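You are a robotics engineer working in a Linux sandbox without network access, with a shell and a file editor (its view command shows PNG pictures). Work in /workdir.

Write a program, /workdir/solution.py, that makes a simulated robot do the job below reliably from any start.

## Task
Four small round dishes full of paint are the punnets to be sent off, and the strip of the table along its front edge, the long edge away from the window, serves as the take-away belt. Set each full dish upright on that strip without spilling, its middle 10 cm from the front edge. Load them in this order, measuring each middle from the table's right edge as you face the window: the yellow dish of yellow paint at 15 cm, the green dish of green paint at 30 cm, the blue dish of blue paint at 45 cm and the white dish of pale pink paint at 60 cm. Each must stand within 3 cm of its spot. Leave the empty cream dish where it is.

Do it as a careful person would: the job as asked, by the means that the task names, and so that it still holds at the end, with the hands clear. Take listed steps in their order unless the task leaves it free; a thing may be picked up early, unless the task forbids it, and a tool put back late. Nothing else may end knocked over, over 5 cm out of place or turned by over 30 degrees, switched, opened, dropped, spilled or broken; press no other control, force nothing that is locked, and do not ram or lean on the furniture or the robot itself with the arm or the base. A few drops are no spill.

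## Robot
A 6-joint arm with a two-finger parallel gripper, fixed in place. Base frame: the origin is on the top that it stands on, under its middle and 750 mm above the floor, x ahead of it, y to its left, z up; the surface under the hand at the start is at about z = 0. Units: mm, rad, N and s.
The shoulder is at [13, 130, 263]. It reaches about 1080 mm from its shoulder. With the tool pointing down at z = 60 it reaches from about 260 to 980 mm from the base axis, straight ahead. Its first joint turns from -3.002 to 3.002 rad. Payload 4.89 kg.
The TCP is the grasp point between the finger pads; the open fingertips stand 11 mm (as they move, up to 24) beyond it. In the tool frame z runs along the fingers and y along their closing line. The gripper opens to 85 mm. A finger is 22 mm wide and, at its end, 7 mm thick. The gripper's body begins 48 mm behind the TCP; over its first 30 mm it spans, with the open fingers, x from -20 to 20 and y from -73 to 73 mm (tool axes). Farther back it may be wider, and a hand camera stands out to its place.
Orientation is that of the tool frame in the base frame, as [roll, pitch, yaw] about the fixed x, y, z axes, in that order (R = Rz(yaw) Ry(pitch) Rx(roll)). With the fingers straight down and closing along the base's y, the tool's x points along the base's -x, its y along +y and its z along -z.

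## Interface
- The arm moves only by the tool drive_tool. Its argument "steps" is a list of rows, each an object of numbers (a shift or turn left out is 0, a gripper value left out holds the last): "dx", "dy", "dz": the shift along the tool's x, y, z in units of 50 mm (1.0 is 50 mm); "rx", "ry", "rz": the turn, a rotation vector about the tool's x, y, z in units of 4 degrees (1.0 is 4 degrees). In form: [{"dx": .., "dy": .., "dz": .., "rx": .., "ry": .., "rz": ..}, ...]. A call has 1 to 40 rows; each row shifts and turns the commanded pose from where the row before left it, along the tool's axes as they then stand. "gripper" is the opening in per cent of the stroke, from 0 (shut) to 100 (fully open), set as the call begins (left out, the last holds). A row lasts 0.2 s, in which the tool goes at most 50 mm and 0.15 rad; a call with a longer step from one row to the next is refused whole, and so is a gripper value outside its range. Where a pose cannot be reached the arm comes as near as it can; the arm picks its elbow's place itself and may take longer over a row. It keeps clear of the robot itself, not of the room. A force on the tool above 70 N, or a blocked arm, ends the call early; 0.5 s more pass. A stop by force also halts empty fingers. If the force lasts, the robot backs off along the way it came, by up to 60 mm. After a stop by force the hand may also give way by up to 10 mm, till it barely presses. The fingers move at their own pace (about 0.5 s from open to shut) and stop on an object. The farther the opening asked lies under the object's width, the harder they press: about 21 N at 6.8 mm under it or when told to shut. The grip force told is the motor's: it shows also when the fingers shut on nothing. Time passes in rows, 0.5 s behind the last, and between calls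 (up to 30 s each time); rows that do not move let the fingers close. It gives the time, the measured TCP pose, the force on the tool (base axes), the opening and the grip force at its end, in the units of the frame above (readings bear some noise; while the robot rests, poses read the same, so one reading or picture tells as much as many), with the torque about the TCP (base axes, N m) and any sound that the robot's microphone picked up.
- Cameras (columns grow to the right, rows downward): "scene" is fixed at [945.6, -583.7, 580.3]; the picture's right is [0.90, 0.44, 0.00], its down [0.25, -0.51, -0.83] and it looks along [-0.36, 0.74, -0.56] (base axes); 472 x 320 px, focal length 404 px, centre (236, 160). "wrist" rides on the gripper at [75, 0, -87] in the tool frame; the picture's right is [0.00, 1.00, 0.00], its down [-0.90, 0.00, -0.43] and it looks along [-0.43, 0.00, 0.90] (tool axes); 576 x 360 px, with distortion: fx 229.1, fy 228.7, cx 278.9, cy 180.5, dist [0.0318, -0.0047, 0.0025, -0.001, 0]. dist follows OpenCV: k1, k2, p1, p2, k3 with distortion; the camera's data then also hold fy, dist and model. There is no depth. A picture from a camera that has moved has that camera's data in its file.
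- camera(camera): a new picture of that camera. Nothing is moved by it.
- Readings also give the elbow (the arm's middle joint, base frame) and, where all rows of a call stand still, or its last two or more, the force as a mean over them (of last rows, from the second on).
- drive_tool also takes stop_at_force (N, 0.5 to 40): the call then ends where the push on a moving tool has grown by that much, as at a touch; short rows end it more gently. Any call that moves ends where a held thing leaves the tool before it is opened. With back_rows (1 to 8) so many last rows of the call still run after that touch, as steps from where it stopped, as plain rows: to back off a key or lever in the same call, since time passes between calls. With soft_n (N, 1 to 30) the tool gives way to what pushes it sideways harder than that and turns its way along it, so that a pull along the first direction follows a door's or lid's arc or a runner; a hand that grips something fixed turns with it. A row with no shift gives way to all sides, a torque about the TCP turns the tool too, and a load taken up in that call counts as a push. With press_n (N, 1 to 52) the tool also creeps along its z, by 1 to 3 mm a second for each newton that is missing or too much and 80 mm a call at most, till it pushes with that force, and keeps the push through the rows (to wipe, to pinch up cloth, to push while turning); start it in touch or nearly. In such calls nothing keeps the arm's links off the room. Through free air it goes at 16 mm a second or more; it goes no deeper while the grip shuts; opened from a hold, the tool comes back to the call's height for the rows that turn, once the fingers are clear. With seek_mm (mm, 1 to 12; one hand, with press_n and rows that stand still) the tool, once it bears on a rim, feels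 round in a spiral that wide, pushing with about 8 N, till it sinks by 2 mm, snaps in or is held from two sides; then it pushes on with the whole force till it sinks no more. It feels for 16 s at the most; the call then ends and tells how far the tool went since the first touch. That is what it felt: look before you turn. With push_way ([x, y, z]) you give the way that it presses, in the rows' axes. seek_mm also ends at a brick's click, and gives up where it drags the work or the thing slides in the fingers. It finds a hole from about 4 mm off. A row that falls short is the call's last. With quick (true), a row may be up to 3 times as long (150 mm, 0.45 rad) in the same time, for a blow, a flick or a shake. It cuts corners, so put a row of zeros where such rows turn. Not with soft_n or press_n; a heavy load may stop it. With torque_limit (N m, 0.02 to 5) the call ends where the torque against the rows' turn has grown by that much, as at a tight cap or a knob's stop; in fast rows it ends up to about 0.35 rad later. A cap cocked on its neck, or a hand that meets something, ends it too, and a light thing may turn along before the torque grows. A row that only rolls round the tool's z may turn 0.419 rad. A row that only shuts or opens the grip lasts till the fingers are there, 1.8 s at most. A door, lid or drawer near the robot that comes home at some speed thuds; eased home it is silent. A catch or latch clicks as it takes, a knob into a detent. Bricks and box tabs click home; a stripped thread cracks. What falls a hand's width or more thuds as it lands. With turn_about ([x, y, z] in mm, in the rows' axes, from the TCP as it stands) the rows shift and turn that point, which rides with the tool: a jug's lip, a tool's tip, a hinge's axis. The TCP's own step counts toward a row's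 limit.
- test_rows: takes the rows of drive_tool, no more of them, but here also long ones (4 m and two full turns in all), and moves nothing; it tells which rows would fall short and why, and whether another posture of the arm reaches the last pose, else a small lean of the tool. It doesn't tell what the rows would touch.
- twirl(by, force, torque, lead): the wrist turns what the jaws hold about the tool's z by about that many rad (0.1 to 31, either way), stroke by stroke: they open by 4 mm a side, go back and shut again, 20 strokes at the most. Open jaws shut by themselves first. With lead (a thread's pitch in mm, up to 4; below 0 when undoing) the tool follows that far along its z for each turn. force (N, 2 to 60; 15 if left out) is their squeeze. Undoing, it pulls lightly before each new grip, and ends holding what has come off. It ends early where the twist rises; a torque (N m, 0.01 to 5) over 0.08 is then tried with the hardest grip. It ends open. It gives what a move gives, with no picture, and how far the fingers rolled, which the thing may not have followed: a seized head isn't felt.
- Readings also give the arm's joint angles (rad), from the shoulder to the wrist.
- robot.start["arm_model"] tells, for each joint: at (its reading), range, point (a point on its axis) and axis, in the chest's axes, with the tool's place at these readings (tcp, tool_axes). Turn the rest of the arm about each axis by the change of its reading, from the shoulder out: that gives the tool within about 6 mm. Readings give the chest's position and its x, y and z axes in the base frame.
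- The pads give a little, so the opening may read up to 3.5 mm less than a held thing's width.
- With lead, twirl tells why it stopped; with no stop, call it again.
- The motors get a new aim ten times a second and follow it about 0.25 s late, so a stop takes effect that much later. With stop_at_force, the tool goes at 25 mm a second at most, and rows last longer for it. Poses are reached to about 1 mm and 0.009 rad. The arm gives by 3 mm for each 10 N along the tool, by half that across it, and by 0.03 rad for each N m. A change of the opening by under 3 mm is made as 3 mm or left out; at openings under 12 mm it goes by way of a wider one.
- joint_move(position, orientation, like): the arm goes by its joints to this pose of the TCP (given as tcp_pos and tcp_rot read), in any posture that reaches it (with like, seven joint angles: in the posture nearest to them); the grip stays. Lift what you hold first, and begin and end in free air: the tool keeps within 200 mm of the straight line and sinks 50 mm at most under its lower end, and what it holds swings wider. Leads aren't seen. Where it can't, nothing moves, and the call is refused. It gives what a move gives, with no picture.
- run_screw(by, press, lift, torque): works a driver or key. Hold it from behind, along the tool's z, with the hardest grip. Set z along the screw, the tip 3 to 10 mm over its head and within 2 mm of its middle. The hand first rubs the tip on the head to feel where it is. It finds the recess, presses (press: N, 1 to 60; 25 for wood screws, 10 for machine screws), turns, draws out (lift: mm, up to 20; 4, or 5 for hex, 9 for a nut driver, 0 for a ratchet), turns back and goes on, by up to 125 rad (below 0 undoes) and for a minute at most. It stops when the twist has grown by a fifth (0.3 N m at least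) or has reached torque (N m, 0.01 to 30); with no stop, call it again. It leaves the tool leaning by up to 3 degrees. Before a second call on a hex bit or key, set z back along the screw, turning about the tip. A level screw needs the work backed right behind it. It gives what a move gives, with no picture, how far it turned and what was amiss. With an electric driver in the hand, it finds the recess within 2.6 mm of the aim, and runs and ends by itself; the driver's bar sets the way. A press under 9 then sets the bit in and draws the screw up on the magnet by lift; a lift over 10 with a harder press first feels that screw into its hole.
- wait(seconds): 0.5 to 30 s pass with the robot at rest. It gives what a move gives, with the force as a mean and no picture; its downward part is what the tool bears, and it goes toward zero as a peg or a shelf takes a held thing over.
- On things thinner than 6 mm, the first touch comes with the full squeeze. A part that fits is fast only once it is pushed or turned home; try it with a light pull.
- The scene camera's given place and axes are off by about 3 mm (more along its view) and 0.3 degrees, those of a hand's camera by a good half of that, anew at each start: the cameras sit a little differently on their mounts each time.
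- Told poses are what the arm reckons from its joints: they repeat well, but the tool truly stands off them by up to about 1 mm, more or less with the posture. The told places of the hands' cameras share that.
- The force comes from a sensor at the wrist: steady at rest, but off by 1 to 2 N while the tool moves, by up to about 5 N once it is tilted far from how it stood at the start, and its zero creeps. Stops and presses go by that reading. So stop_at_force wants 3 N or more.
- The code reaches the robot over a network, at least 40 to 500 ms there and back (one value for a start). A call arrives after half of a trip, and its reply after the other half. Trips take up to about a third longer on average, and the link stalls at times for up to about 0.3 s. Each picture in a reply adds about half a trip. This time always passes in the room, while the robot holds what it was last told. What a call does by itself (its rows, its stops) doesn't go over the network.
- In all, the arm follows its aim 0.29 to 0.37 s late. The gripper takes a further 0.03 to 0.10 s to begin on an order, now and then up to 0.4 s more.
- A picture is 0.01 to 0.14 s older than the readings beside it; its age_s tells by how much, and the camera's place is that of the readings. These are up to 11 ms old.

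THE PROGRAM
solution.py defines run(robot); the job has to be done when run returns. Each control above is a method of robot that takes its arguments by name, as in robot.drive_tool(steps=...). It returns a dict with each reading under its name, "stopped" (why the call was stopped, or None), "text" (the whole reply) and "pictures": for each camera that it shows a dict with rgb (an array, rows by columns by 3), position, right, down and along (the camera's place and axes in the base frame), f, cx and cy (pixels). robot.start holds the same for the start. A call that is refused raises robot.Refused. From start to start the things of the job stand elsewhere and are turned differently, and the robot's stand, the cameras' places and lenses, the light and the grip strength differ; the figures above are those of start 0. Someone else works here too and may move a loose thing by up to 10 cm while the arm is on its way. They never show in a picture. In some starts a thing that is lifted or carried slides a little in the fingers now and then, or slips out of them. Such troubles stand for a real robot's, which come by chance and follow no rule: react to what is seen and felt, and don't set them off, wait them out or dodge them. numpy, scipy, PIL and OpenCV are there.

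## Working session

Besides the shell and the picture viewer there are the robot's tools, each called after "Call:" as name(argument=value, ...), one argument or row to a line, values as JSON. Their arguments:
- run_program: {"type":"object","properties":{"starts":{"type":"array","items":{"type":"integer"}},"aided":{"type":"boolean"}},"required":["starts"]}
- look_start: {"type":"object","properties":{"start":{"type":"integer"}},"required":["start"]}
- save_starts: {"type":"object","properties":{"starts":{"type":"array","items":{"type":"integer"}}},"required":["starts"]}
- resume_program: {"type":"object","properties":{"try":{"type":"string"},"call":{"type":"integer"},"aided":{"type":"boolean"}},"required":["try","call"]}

Start 0 reads:
t: 0.0
tcp_pos: [466.5, 289.7, 218.7]
tcp_rot: [3.141, 0.0, -3.142]
wrist_force: [0.0, 0.0, 0.0]
wrist_torque: [0.0, 0.0, 0.0]
gripper_width: 85.1
finger_force: 0.0
joint angles: [0.347, 0.138, 0.0, 2.039, 2.176, 1.571, 0.347]
elbow: [113.0, 25.8, 684.0]
chest position: [0.0, 0.0, 263.2]
chest axes: [[1.0, 0.0, 0.0], [0.0, 1.0, 0.0], [0.0, 0.0, 1.0]]
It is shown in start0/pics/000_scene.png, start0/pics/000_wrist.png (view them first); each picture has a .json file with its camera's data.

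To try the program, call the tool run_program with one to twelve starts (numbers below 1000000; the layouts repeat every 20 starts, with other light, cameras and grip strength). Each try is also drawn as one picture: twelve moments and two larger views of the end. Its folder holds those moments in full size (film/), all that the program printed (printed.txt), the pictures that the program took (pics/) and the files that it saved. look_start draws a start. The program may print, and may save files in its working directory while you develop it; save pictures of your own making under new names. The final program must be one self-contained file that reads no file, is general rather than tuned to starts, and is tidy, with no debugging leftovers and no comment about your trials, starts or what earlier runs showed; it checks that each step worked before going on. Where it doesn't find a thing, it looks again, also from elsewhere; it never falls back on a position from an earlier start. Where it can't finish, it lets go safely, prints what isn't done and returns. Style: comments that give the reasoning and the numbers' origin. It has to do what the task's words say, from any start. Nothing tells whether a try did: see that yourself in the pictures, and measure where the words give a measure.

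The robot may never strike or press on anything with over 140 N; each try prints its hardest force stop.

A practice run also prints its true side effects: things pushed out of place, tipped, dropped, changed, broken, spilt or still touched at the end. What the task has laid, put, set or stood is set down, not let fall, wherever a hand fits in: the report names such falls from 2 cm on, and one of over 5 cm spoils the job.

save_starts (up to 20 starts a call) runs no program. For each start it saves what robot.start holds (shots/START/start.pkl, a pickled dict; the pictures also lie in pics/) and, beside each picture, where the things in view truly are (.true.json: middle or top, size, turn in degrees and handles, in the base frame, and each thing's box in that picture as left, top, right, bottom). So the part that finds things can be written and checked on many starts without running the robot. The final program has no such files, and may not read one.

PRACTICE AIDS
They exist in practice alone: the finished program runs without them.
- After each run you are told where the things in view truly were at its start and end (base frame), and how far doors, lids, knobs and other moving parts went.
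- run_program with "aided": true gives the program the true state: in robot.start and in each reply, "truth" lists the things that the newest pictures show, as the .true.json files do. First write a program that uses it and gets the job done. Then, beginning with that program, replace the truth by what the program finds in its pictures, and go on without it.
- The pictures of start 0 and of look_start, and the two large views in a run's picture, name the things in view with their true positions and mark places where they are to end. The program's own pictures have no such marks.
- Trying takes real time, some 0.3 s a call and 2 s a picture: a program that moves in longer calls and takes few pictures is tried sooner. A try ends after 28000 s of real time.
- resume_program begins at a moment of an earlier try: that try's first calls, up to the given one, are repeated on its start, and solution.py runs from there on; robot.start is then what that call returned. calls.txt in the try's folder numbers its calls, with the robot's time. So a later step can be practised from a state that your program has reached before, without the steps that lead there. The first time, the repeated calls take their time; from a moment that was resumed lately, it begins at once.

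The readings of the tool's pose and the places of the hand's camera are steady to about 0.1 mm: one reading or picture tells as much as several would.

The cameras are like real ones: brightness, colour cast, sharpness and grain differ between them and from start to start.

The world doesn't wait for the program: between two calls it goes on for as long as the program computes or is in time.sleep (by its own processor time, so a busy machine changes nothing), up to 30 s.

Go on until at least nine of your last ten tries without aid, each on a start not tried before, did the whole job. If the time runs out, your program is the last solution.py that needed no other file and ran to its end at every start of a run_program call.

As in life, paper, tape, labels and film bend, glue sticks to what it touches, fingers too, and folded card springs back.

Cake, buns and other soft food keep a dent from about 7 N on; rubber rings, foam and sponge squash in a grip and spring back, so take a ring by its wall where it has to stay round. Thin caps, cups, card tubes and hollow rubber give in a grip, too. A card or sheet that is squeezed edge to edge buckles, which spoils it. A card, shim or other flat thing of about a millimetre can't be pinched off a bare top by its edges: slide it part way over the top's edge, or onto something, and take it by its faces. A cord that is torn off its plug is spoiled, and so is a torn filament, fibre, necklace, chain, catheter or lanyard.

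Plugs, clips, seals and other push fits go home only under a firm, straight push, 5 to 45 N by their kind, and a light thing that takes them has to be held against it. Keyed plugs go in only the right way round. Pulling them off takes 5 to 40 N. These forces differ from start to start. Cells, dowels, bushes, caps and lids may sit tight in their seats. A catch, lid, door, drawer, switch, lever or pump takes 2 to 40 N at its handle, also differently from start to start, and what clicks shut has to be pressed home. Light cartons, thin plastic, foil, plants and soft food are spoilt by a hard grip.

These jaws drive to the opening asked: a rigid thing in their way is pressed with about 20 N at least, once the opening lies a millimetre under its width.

```bash
cd /workdir; ls -laR . | head -50; cat start0/pics/*.json; nproc; python3 -c "import cv2, scipy, numpy; print(cv2.__version__, scipy.__version__, numpy.__version__)"
```

```text
.:
total 16
drwxr-xr-x  4 agent agent 4096 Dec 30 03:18 .
drwxr-xr-x 22 root  root  4096 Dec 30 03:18 ..
drwxr-xr-x  2 agent agent 4096 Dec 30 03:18 pics
drwxr-xr-x  3 agent agent 4096 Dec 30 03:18 start0

./pics:
total 8
drwxr-xr-x 2 agent agent 4096 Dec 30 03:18 .
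drwxr-xr-x 4 agent agent 4096 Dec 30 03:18 ..

./start0:
total 12
drwxr-xr-x 3 agent agent 4096 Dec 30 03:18 .
drwxr-xr-x 4 agent agent 4096 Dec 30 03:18 ..
drwxr-xr-x 2 agent agent 4096 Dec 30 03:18 pics

./start0/pics:
total 604
drwxr-xr-x 2 agent agent   4096 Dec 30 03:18 .
drwxr-xr-x 3 agent agent   4096 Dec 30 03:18 ..
-rw-r--r-- 1 agent agent    195 Jan  1  1970 000_scene.json
-rw-r--r-- 1 agent agent 265759 Jan  1  1970 000_scene.png
-rw-r--r-- 1 agent agent    269 Jan  1  1970 000_wrist.json
-rw-r--r-- 1 agent agent 332016 Jan  1  1970 000_wrist.png
{"position": [945.6, -583.7, 580.3], "right": [0.8989, 0.4382, 0.0], "down": [0.2465, -0.5056, -0.8268], "along": [-0.3623, 0.7432, -0.5624], "f": 404.0, "cx": 236.0, "cy": 160.0, "age_s": 0.049}{"position": [391.3, 289.2, 306.9], "right": [-0.0003, 1.0, -0.0007], "down": [0.903, 0.0007, 0.4296], "along": [0.4296, -0.0004, -0.903], "f": 229.1, "cx": 278.9, "cy": 180.5, "fy": 228.7, "dist": [0.0318, -0.0047, 0.0025, -0.001, 0], "model": "radial", "age_s": 0.03}2
4.12.0 1.16.1 2.3.5
```

View /workdir/start0/pics/000_scene.png

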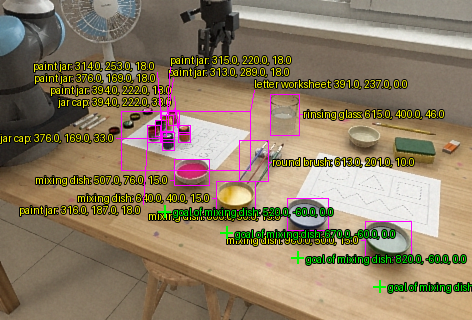

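View /workdir/start0/pics/000_wrist.png

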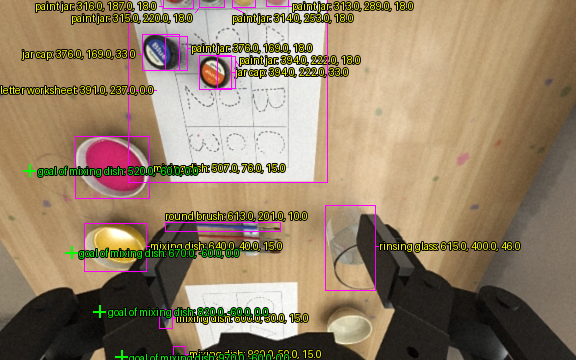

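Call:
save_starts(
  starts=[0,1,2,3,4,5,6,7,8,9,10,11,12,13,14,15,16,17,18,19],
)

```text
shots/0: start.pkl, pics/000_scene.true.json, pics/000_wrist.true.json
shots/1: start.pkl, pics/000_scene.true.json, pics/000_wrist.true.json
shots/2: start.pkl, pics/000_scene.true.json, pics/000_wrist.true.json
shots/3: start.pkl, pics/000_scene.true.json, pics/000_wrist.true.json
shots/4: start.pkl, pics/000_scene.true.json, pics/000_wrist.true.json
shots/5: start.pkl, pics/000_scene.true.json, pics/000_wrist.true.json
shots/6: start.pkl, pics/000_scene.true.json, pics/000_wrist.true.json
shots/7: start.pkl, pics/000_scene.true.json, pics/000_wrist.true.json
shots/8: start.pkl, pics/000_scene.true.json, pics/000_wrist.true.json
shots/9: start.pkl, pics/000_scene.true.json, pics/000_wrist.true.json
shots/10: start.pkl, pics/000_scene.true.json, pics/000_wrist.true.json
shots/11: start.pkl, 
shots/12: start.pkl, pics/000_scene.true.json, pics/000_wrist.true.json
shots/13: start.pkl, pics/000_scene.true.json, pics/000_wrist.true.json
shots/14: start.pkl, pics/000_scene.true.json, pics/000_wrist.true.json
shots/15: start.pkl, pics/000_scene.true.json, pics/000_wrist.true.json
shots/16: start.pkl, pics/000_scene.true.json, pics/000_wrist.true.json
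shots/17: start.pkl, pics/000_scene.true.json, pics/000_wrist.true.json
shots/18: start.pkl, pics/000_scene.true.json, pics/000_wrist.true.json
shots/19: start.pkl, pics/000_scene.true.json, pics/000_wrist.true.json
```

```bash
cd /workdir; ls -R shots/0 shots/11; cat shots/0/pics/000_scene.true.json; echo; python3 -c "
import pickle
for s in (0,11):
  d=pickle.load(open(f'shots/{s}/start.pkl','rb'))
  for k,v in d.items():
    if k=='pictures':
        for c,p in v.items(): print(c,{a:(b if a!='rgb' else b.shape) for a,b in p.items()})
    else: print(k,repr(v))
"
```

```text
shots/0:
pics
start.pkl

shots/0/pics:
000_scene.json
000_scene.png
000_scene.true.json
000_wrist.json
000_wrist.png
000_wrist.true.json

shots/11:
pics
start.pkl

shots/11/pics:
000_scene.json
000_scene.png
000_wrist.json
000_wrist.png
{"time_s": 0.0, "things": [{"name": "mixing dish", "centre": [640.0, 40.0, 15.0], "size": [85.0, 83.0, 30.0], "yaw": 0.0, "tilt": 0, "foot_top_z": [0.0, 30.0], "box": [216, 181, 255, 210]}, {"name": "painting table", "top": [400.0, 250.0, 0.0], "size": [1380.0, 760.0], "yaw": 0.0}, {"name": "mixing dish", "centre": [960.0, 50.0, 15.0], "size": [85.0, 83.0, 30.0], "yaw": 0.0, "tilt": 0, "foot_top_z": [0.0, 30.0], "box": [365, 221, 411, 257]}, {"name": "mixing dish", "centre": [800.0, 50.0, 15.0], "size": [85.0, 83.0, 30.0], "yaw": 0.0, "tilt": 0, "foot_top_z": [0.0, 30.0], "box": [287, 198, 328, 230]}, {"name": "mixing dish", "centre": [507.0, 76.0, 15.0], "size": [85.0, 83.0, 30.0], "yaw": 9.0, "tilt": 0, "foot_top_z": [0.0, 30.0], "box": [174, 159, 209, 185]}, {"name": "jar cap", "centre": [394.0, 222.0, 33.0], "size": [32.0, 32.0, 12.0], "yaw": -122.0, "tilt": 0, "foot_top_z": [27.0, 39.0], "box": [178, 125, 190, 134]}, {"name": "paint jar", "centre": [394.0, 222.0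, 18.0], "size": [32.0, 32.0, 36.0], "yaw": -122.0, "tilt": 0, "foot_top_z": [0.0, 36.0], "box": [178, 132, 190, 142]}, {"name": "jar cap", "centre": [376.0, 169.0, 33.0], "size": [32.0, 32.0, 12.0], "yaw": 35.0, "tilt": 0, "foot_top_z": [27.0, 40.0], "box": [161, 132, 174, 142]}, {"name": "letter worksheet", "centre": [391.0, 237.0, 0.0], "corners": [[540.0, 342.0, 0.0], [243.0, 342.0, 0.0], [243.0, 132.0, 0.0], [540.0, 132.0, 0.0]], "top_z": 0.0, "own_corners": [[243.0, 132.0, 0.0], [540.0, 132.0, 0.0], [540.0, 342.0, 0.0], [243.0, 342.0, 0.0]], "lies_open": 1.0, "box": [121, 111, 250, 170]}, {"name": "paint jar", "centre": [376.0, 169.0, 18.0], "size": [32.0, 32.0, 36.0], "yaw": 35.0, "tilt": 0, "foot_top_z": [0.0, 36.0], "box": [162, 139, 174, 150]}, {"name": "paint jar", "centre": [313.0, 289.0, 18.0], "size": [32.0, 32.0, 36.0], "yaw": 0.0, "tilt": 0, "foot_top_z": [0.0, 36.0], "box": [168, 110, 179, 125]}, {"name": "paint jar", "centre": [314.0, 253.0, 18.0], "size": [32.0, 32.0, 36.0], "yaw": 0.0, "tilt": 0, "foot_top_z": [0.0, 36.0], "box": [161, 115, 173, 131]}, {"name": "rinsing glass", "centre": [615.0, 400.0, 46.0], "size": [80.0, 78.0, 92.0], "yaw": 0.0, "tilt": 0, "foot_top_z": [0.0, 92.0], "box": [270, 94, 299, 135]}, {"name": "paint jar", "centre": [315.0, 220.0, 18.0], "size": [32.0, 32.0, 36.0], "yaw": 0.0, "tilt": 0, "foot_top_z": [0.0, 36.0], "box": [155, 120, 166, 136]}, {"name": "round brush", "centre": [613.0, 201.0, 10.0], "size": [185.0, 6.0, 6.0], "yaw": 90.0, "tilt": 5, "foot_top_z": [-1.0, 21.0], "box": [239, 140, 268, 181]}, {"name": "paint jar", "centre": [316.0, 187.0, 18.0], "size": [32.0, 32.0, 36.0], "yaw": 0.0, "tilt": 0, "foot_top_z": [0.0, 36.0], "box": [147, 125, 160, 142]}]}
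stopped None
text 't: 0.0\ntcp_pos: [466.5, 289.7, 218.7]\ntcp_rot: [3.141, 0.0, -3.142]\nwrist_force: [0.0, 0.0, 0.0]\nwrist_torque: [0.0, 0.0, 0.0]\ngripper_width: 85.1\nfinger_force: 0.0\njoint angles: [0.347, 0.138, 0.0, 2.039, 2.176, 1.571, 0.347]\nelbow: [113.0, 25.8, 684.0]\nchest position: [0.0, 0.0, 263.2]\nchest axes: [[1.0, 0.0, 0.0], [0.0, 1.0, 0.0], [0.0, 0.0, 1.0]]'
t 0.0
tcp_pos [466.5, 289.7, 218.7]
tcp_rot [3.141, 0.0, -3.142]
wrist_force [0.0, 0.0, 0.0]
wrist_torque [0.0, 0.0, 0.0]
gripper_width 85.1
finger_force 0.0
joint angles [0.347, 0.138, 0.0, 2.039, 2.176, 1.571, 0.347]
elbow [113.0, 25.8, 684.0]
chest position [0.0, 0.0, 263.2]
chest axes [[1.0, 0.0, 0.0], [0.0, 1.0, 0.0], [0.0, 0.0, 1.0]]
scene {'position': array([ 945.6, -583.7,  580.3]), 'right': array([0.8989, 0.4382, 0.    ]), 'down': array([ 0.2465, -0.5056, -0.8268]), 'along': array([-0.3623,  0.7432, -0.5624]), 'f': 404.0, 'cx': 236.0, 'cy': 160.0, 'age_s': 0.049, 'rgb': (320, 472, 3)}
wrist {'position': array([391.3, 289.2, 306.9]), 'right': array([-3.e-04,  1.e+00, -7.e-04]), 'down': array([9.030e-01, 7.000e-04, 4.296e-01]), 'along': array([ 4.296e-01, -4.000e-04, -9.030e-01]), 'f': 229.1, 'cx': 278.9, 'cy': 180.5, 'fy': 228.7, 'dist': array([ 0.0318, -0.0047,  0.0025, -0.001 ,  0.    ]), 'model': 'radial', 'age_s': 0.03, 'rgb': (360, 576, 3)}
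arm_model {'at': [0.34697, 0.13788, 0.0, 2.03854, 2.17643, 1.57062, 0.34715], 'range': [[-2.96706, 2.96706], [-1.65806, 1.95477], [0.0, 0.0], [0.03491, 2.86234], [-1.15192, 4.76475], [-2.96706, 2.96706], [-3.05433, 3.05433]], 'point': [[60.0, 0.0, 0.0], [13.1, 129.8, 0.0], [13.1, 129.8, 0.0], [112.5, 26.4, 421.0], [415.6, 136.1, 197.9], [372.4, 255.5, 197.9], [466.5, 289.5, 97.9]], 'axis': [[0.0, 0.0, 1.0], [-0.3401, 0.9404, 0.0], [0.0, 0.0, 0.0], [-0.3401, 0.9404, 0.0], [0.3401, -0.9404, 0.0], [-0.9404, -0.3401, -0.0001], [0.0001, 0.0002, -1.0]], 'slides': [False, False, False, False, False, False, False], 'tcp': [466.5, 289.6, -44.2], 'tool_axes': [[-1.0, 0.0001, -0.0001], [0.0001, 1.0, 0.0002], [0.0001, 0.0002, -1.0]]}
stopped None
text 't: 0.0\ntcp_pos: [426.2, 107.3, 276.4]\ntcp_rot: [3.142, 0.0, 3.141]\nwrist_force: [0.0, 0.0, 0.0]\nwrist_torque: [0.0, 0.0, 0.0]\ngripper_width: 85.1\nfinger_force: 0.0\njoint angles: [-0.073, -0.243, 0.0, 2.225, 1.983, 1.571, -0.073]\nelbow: [-41.0, 14.1, 676.1]\nchest position: [0.2, -0.1, 262.9]\nchest axes: [[1.0, 0.0, 0.0], [0.0, 1.0, 0.0], [0.0, 0.0, 1.0]]'
t 0.0
tcp_pos [426.2, 107.3, 276.4]
tcp_rot [3.142, 0.0, 3.141]
wrist_force [0.0, 0.0, 0.0]
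wrist_torque [0.0, 0.0, 0.0]
gripper_width 85.1
finger_force 0.0
joint angles [-0.073, -0.243, 0.0, 2.225, 1.983, 1.571, -0.073]
elbow [-41.0, 14.1, 676.1]
chest position [0.2, -0.1, 262.9]
chest axes [[1.0, 0.0, 0.0], [0.0, 1.0, 0.0], [0.0, 0.0, 1.0]]
scene {'position': array([1394.9,  -72.2,  581.9]), 'right': array([0.1748, 0.9846, 0.    ]), 'down': array([ 0.5774, -0.1025, -0.81  ]), 'along': array([-0.7975,  0.1416, -0.5864]), 'f': 378.5, 'cx': 236.0, 'cy': 160.0, 'age_s': 0.026, 'rgb': (320, 472, 3)}
wrist {'position': array([351.1, 107.9, 364.5]), 'right': array([7.e-04, 1.e+00, 1.e-04]), 'down': array([ 9.027e-01, -6.000e-04,  4.301e-01]), 'along': array([ 4.301e-01, -2.000e-04, -9.027e-01]), 'f': 229.1, 'cx': 278.9, 'cy': 180.5, 'fy': 228.7, 'dist': array([ 0.0318, -0.0047,  0.0025, -0.001 ,  0.    ]), 'model': 'radial', 'age_s': 0.029, 'rgb': (360, 576, 3)}
arm_model {'at': [-0.07365, -0.2419, 0.0, 2.22495, 1.98269, 1.57062, -0.07295], 'range': [[-2.96706, 2.96706], [-1.65806, 1.95477], [0.0, 0.0], [0.03491, 2.86234], [-1.15192, 4.76475], [-2.96706, 2.96706], [-3.05433, 3.05433]], 'point': [[60.0, 0.0, 0.0], [70.2, 137.6, 0.0], [70.2, 137.6, 0.0], [-41.0, 14.5, 412.7], [317.2, -12.0, 255.6], [326.5, 114.7, 255.6], [426.2, 107.3, 155.6]], 'axis': [[0.0, 0.0, 1.0], [0.0736, 0.9973, 0.0], [0.0, 0.0, 0.0], [0.0736, 0.9973, 0.0], [-0.0736, -0.9973, 0.0], [-0.9973, 0.0736, 0.0003], [-0.0003, 0.0001, -1.0]], 'slides': [False, False, False, False, False, False, False], 'tcp': [426.2, 107.3, 13.5], 'tool_axes': [[-1.0, 0.0008, 0.0003], [0.0008, 1.0, 0.0001], [-0.0003, 0.0001, -1.0]]}
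```

```bash
cd /workdir; mkdir -p dev; cat > dev/mont.py <<'E'
import pickle, numpy as np, cv2, json, os
from PIL import Image
for cam in ('scene','wrist'):
  for part in range(0,20,6):
    ims=[]
    for s in range(part,min(part+6,20)):
        d=pickle.load(open(f'shots/{s}/start.pkl','rb'))
        im=d['pictures'][cam]['rgb'].copy()
        im=cv2.resize(im,None,fx=1.5,fy=1.5,interpolation=cv2.INTER_CUBIC)
        cv2.putText(im,str(s),(5,25),0,0.8,(255,0,0),2)
        ims.append(im)
    while len(ims)<6: ims.append(ims[0]*0)
    Image.fromarray(np.vstack([np.hstack(ims[i:i+2]) for i in (0,2,4)])).save(f'dev/m_{cam}_{part}.png')
for s in range(20):
    d=pickle.load(open(f'shots/{s}/start.pkl','rb'))
    p=d['pictures']['scene']
    print(s,d['tcp_pos'],d['tcp_rot'],p['position'],p['f'],p['rgb'].shape, d['pictures']['wrist']['f'])
    f=f'shots/{s}/pics/000_scene.true.json'
    if os.path.exists(f):
        for t in json.load(open(f))['things']:
            if 'dish' in t['name'] or 'table' in t['name'] or 'glass' in t['name']: print('    ',t['name'],t.get('centre',t.get('top')),t['size'],t['yaw'])
E
python3 dev/mont.py
```

```text
0 [466.5, 289.7, 218.7] [3.141, 0.0, -3.142] [ 945.6 -583.7  580.3] 404.0 (320, 472, 3) 229.1
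     mixing dish [640.0, 40.0, 15.0] [85.0, 83.0, 30.0] 0.0
     painting table [400.0, 250.0, 0.0] [1380.0, 760.0] 0.0
     mixing dish [960.0, 50.0, 15.0] [85.0, 83.0, 30.0] 0.0
     mixing dish [800.0, 50.0, 15.0] [85.0, 83.0, 30.0] 0.0
     mixing dish [507.0, 76.0, 15.0] [85.0, 83.0, 30.0] 9.0
     rinsing glass [615.0, 400.0, 46.0] [80.0, 78.0, 92.0] 0.0
1 [566.6, 164.7, 295.3] [-3.142, -0.002, -3.141] [ 790.9 -581.8  691.3] 396.0 (320, 472, 3) 229.1
     mixing dish [641.0, 39.0, 15.0] [85.0, 83.0, 30.0] -102.0
     painting table [350.0, 250.0, 0.0] [1380.0, 760.0] 0.0
     mixing dish [910.0, 50.0, 15.0] [85.0, 83.0, 30.0] 0.0
     mixing dish [769.0, 60.0, 15.0] [85.0, 83.0, 30.0] -173.0
     mixing dish [464.0, 32.0, 15.0] [85.0, 83.0, 30.0] 175.0
     rinsing glass [565.0, 400.0, 46.0] [80.0, 78.0, 92.0] 0.0
2 [572.6, -72.4, 253.6] [3.141, 0.0, 3.141] [600.4 591.2 791.4] 439.6 (320, 472, 3) 229.1
     mixing dish [633.0, 42.0, 15.0] [85.0, 83.0, 30.0] -94.0
     painting table [350.0, 250.0, 0.0] [1380.0, 760.0] 0.0
     mixing dish [877.0, 59.0, 15.0] [85.0, 83.0, 30.0] 69.0
     mixing dish [750.0, 50.0, 15.0] [85.0, 83.0, 30.0] 0.0
     mixing dish [429.0, 24.0, 15.0] [85.0, 83.0, 30.0] -42.0
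3 [603.1, 116.8, 309.3] [3.137, 0.002, -3.142] [ 261.8 -561.7  647.1] 439.6 (320, 472, 3) 229.1
     mixing dish [679.0, 38.0, 15.0] [85.0, 83.0, 30.0] -4.0
     mixing dish [960.0, 50.0, 15.0] [85.0, 83.0, 30.0] 0.0
     mixing dish [800.0, 50.0, 15.0] [85.0, 83.0, 30.0] 0.0
     mixing dish [472.0, 82.0, 15.0] [85.0, 83.0, 30.0] -3.0
     rinsing glass [615.0, 400.0, 46.0] [80.0, 78.0, 92.0] 0.0
4 [426.2, 408.6, 212.5] [-3.14, 0.004, -3.14] [1111.7 -727.5  868.1] 439.6 (320, 472, 3) 229.1
     mixing dish [643.0, 31.0, 15.0] [85.0, 83.0, 30.0] 88.0
     painting table [400.0, 250.0, 0.0] [1380.0, 760.0] 0.0
     mixing dish [948.0, 50.0, 15.0] [85.0, 83.0, 30.0] 91.0
     mixing dish [821.0, 50.0, 15.0] [85.0, 83.0, 30.0] -26.0
     mixing dish [526.0, 16.0, 15.0] [85.0, 83.0, 30.0] 124.0
     rinsing glass [615.0, 400.0, 46.0] [80.0, 78.0, 92.0] 0.0
5 [459.0, 135.5, 255.8] [3.14, 0.0, -3.141] [1353.5  -95.3  599.7] 370.5 (320, 472, 3) 229.1
     mixing dish [664.0, 35.0, 15.0] [85.0, 83.0, 30.0] -56.0
     painting table [400.0, 250.0, 0.0] [1380.0, 760.0] 0.0
     mixing dish [960.0, 50.0, 15.0] [85.0, 83.0, 30.0] 0.0
     mixing dish [830.0, 61.0, 15.0] [85.0, 83.0, 30.0] -179.0
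     mixing dish [530.0, 30.0, 15.0] [85.0, 83.0, 30.0] 12.0
6 [470.3, -137.6, 281.6] [-3.14, 0.002, -3.14] [865.9 618.2 673.4] 439.6 (320, 472, 3) 229.1
     mixing dish [595.0, 23.0, 15.0] [85.0, 83.0, 30.0] -73.0
     painting table [350.0, 250.0, 0.0] [1380.0, 760.0] 0.0
     mixing dish [910.0, 50.0, 15.0] [85.0, 83.0, 30.0] 0.0
     mixing dish [768.0, 61.0, 15.0] [85.0, 83.0, 30.0] 3.0
     mixing dish [486.0, 59.0, 15.0] [85.0, 83.0, 30.0] -1.0
7 [610.3, 119.4, 271.8] [-3.141, 0.0, 3.141] [ 966.  -626.1  593.9] 410.1 (320, 472, 3) 229.1
     mixing dish [679.0, 38.0, 15.0] [85.0, 83.0, 30.0] 78.0
     painting table [450.0, 250.0, 0.0] [1380.0, 760.0] 0.0
     mixing dish [956.0, 62.0, 15.0] [85.0, 83.0, 30.0] 178.0
     mixing dish [850.0, 50.0, 15.0] [85.0, 83.0, 30.0] 0.0
     mixing dish [568.0, 33.0, 15.0] [85.0, 83.0, 30.0] 81.0
8 [467.5, -204.8, 301.8] [-3.14, 0.0, -3.141] [1085.1 -332.2  822. ] 399.1 (320, 472, 3) 229.1
     mixing dish [603.0, 28.0, 15.0] [85.0, 83.0, 30.0] -72.0
     painting table [350.0, 250.0, 0.0] [1380.0, 760.0] 0.0
     mixing dish [910.0, 50.0, 15.0] [85.0, 83.0, 30.0] 0.0
     mixing dish [750.0, 50.0, 15.0] [85.0, 83.0, 30.0] 0.0
     mixing dish [438.0, 43.0, 15.0] [85.0, 83.0, 30.0] -131.0
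9 [420.4, -185.7, 213.3] [-3.141, 0.0, 3.14] [194.1 458.  757.7] 439.6 (320, 472, 3) 229.1
     mixing dish [576.0, 23.0, 15.0] [85.0, 83.0, 30.0] 120.0
     mixing dish [910.0, 50.0, 15.0] [85.0, 83.0, 30.0] 0.0
     mixing dish [738.0, 53.0, 15.0] [85.0, 83.0, 30.0] -67.0
     mixing dish [412.0, 15.0, 15.0] [85.0, 83.0, 30.0] -131.0
10 [387.0, -319.6, 243.0] [-3.142, 0.0, -3.141] [ 845.9 -775.2  716.4] 439.6 (320, 472, 3) 229.1
     mixing dish [700.0, 21.0, 15.0] [85.0, 83.0, 30.0] 3.0
     painting table [400.0, 250.0, 0.0] [1380.0, 760.0] 0.0
     mixing dish [960.0, 50.0, 15.0] [85.0, 83.0, 30.0] 0.0
     mixing dish [842.0, 61.0, 15.0] [85.0, 83.0, 30.0] -82.0
     mixing dish [475.0, 29.0, 15.0] [85.0, 83.0, 30.0] -151.0
11 [426.2, 107.3, 276.4] [3.142, 0.0, 3.141] [1394.9  -72.2  581.9] 378.5 (320, 472, 3) 229.1
12 [531.0, -43.7, 238.4] [3.142, 0.0, -3.14] [1019.9  567.6  703.2] 439.6 (320, 472, 3) 229.1
     mixing dish [640.0, 40.0, 15.0] [85.0, 83.0, 30.0] 0.0
     painting table [400.0, 250.0, 0.0] [1380.0, 760.0] 0.0
     mixing dish [944.0, 53.0, 15.0] [85.0, 83.0, 30.0] 66.0
     mixing dish [800.0, 50.0, 15.0] [85.0, 83.0, 30.0] 0.0
     mixing dish [488.0, 69.0, 15.0] [85.0, 83.0, 30.0] -139.0
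13 [548.6, 155.7, 287.7] [3.138, -0.004, 3.141] [1234.7  136.4  760.1] 311.3 (320, 472, 3) 229.1
     mixing dish [637.0, 51.0, 15.0] [85.0, 83.0, 30.0] 3.0
     painting table [400.0, 250.0, 0.0] [1380.0, 760.0] 0.0
     mixing dish [960.0, 50.0, 15.0] [85.0, 83.0, 30.0] 0.0
     mixing dish [800.0, 50.0, 15.0] [85.0, 83.0, 30.0] 0.0
     mixing dish [462.0, 11.0, 15.0] [85.0, 83.0, 30.0] -103.0
     rinsing glass [615.0, 400.0, 46.0] [80.0, 78.0, 92.0] 0.0
14 [574.0, -202.2, 313.9] [3.142, 0.0, -3.141] [348.5 543.8 700.9] 439.6 (320, 472, 3) 229.1
     mixing dish [690.0, 40.0, 15.0] [85.0, 83.0, 30.0] 0.0
     mixing dish [989.0, 49.0, 15.0] [85.0, 83.0, 30.0] -80.0
     mixing dish [850.0, 50.0, 15.0] [85.0, 83.0, 30.0] 0.0
     mixing dish [512.0, 24.0, 15.0] [85.0, 83.0, 30.0] -22.0
15 [596.1, 25.5, 230.9] [-3.141, 0.0, -3.14] [ 866.8 -584.4  742.3] 406.9 (320, 472, 3) 229.1
     mixing dish [713.0, 21.0, 15.0] [85.0, 83.0, 30.0] -75.0
     mixing dish [1010.0, 50.0, 15.0] [85.0, 83.0, 30.0] 0.0
     mixing dish [850.0, 50.0, 15.0] [85.0, 83.0, 30.0] 0.0
     mixing dish [519.0, 50.0, 15.0] [85.0, 83.0, 30.0] -96.0
16 [515.6, 222.6, 291.7] [-3.139, 0.002, -3.14] [1373.8  100.5  615.8] 347.2 (320, 472, 3) 229.1
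     mixing dish [673.0, 35.0, 15.0] [85.0, 83.0, 30.0] 8.0
     painting table [400.0, 250.0, 0.0] [1380.0, 760.0] 0.0
     mixing dish [960.0, 59.0, 15.0] [85.0, 83.0, 30.0] -160.0
     mixing dish [834.0, 70.0, 15.0] [85.0, 83.0, 30.0] -4.0
     mixing dish [504.0, 63.0, 15.0] [85.0, 83.0, 30.0] 0.0
     rinsing glass [615.0, 400.0, 46.0] [80.0, 78.0, 92.0] 0.0
17 [519.0, -347.9, 206.2] [-3.141, -0.002, 3.14] [1046.3  521.   643.9] 413.0 (320, 472, 3) 229.1
     mixing dish [647.0, 21.0, 15.0] [85.0, 83.0, 30.0] 78.0
     painting table [400.0, 250.0, 0.0] [1380.0, 760.0] 0.0
     mixing dish [960.0, 50.0, 15.0] [85.0, 83.0, 30.0] 0.0
     mixing dish [821.0, 65.0, 15.0] [85.0, 83.0, 30.0] 82.0
     mixing dish [466.0, 40.0, 15.0] [85.0, 83.0, 30.0] 65.0
18 [426.2, -159.2, 228.3] [-3.14, 0.0, -3.141] [138.5 405.1 763.8] 439.6 (320, 472, 3) 229.1
     mixing dish [619.0, 46.0, 15.0] [85.0, 83.0, 30.0] -169.0
     mixing dish [910.0, 50.0, 15.0] [85.0, 83.0, 30.0] 0.0
     mixing dish [810.0, 62.0, 15.0] [85.0, 83.0, 30.0] -89.0
     mixing dish [503.0, 23.0, 15.0] [85.0, 83.0, 30.0] -101.0
19 [558.2, 167.4, 227.0] [-3.142, 0.0, -3.141] [ 304.8 -442.4  769.7] 439.6 (320, 472, 3) 229.1
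     mixing dish [640.0, 40.0, 15.0] [85.0, 83.0, 30.0] 0.0
     mixing dish [946.0, 55.0, 15.0] [85.0, 83.0, 30.0] 103.0
     mixing dish [824.0, 62.0, 15.0] [85.0, 83.0, 30.0] 174.0
     mixing dish [517.0, 35.0, 15.0] [85.0, 83.0, 30.0] -57.0
     rinsing glass [615.0, 400.0, 46.0] [80.0, 78.0, 92.0] 0.0
```

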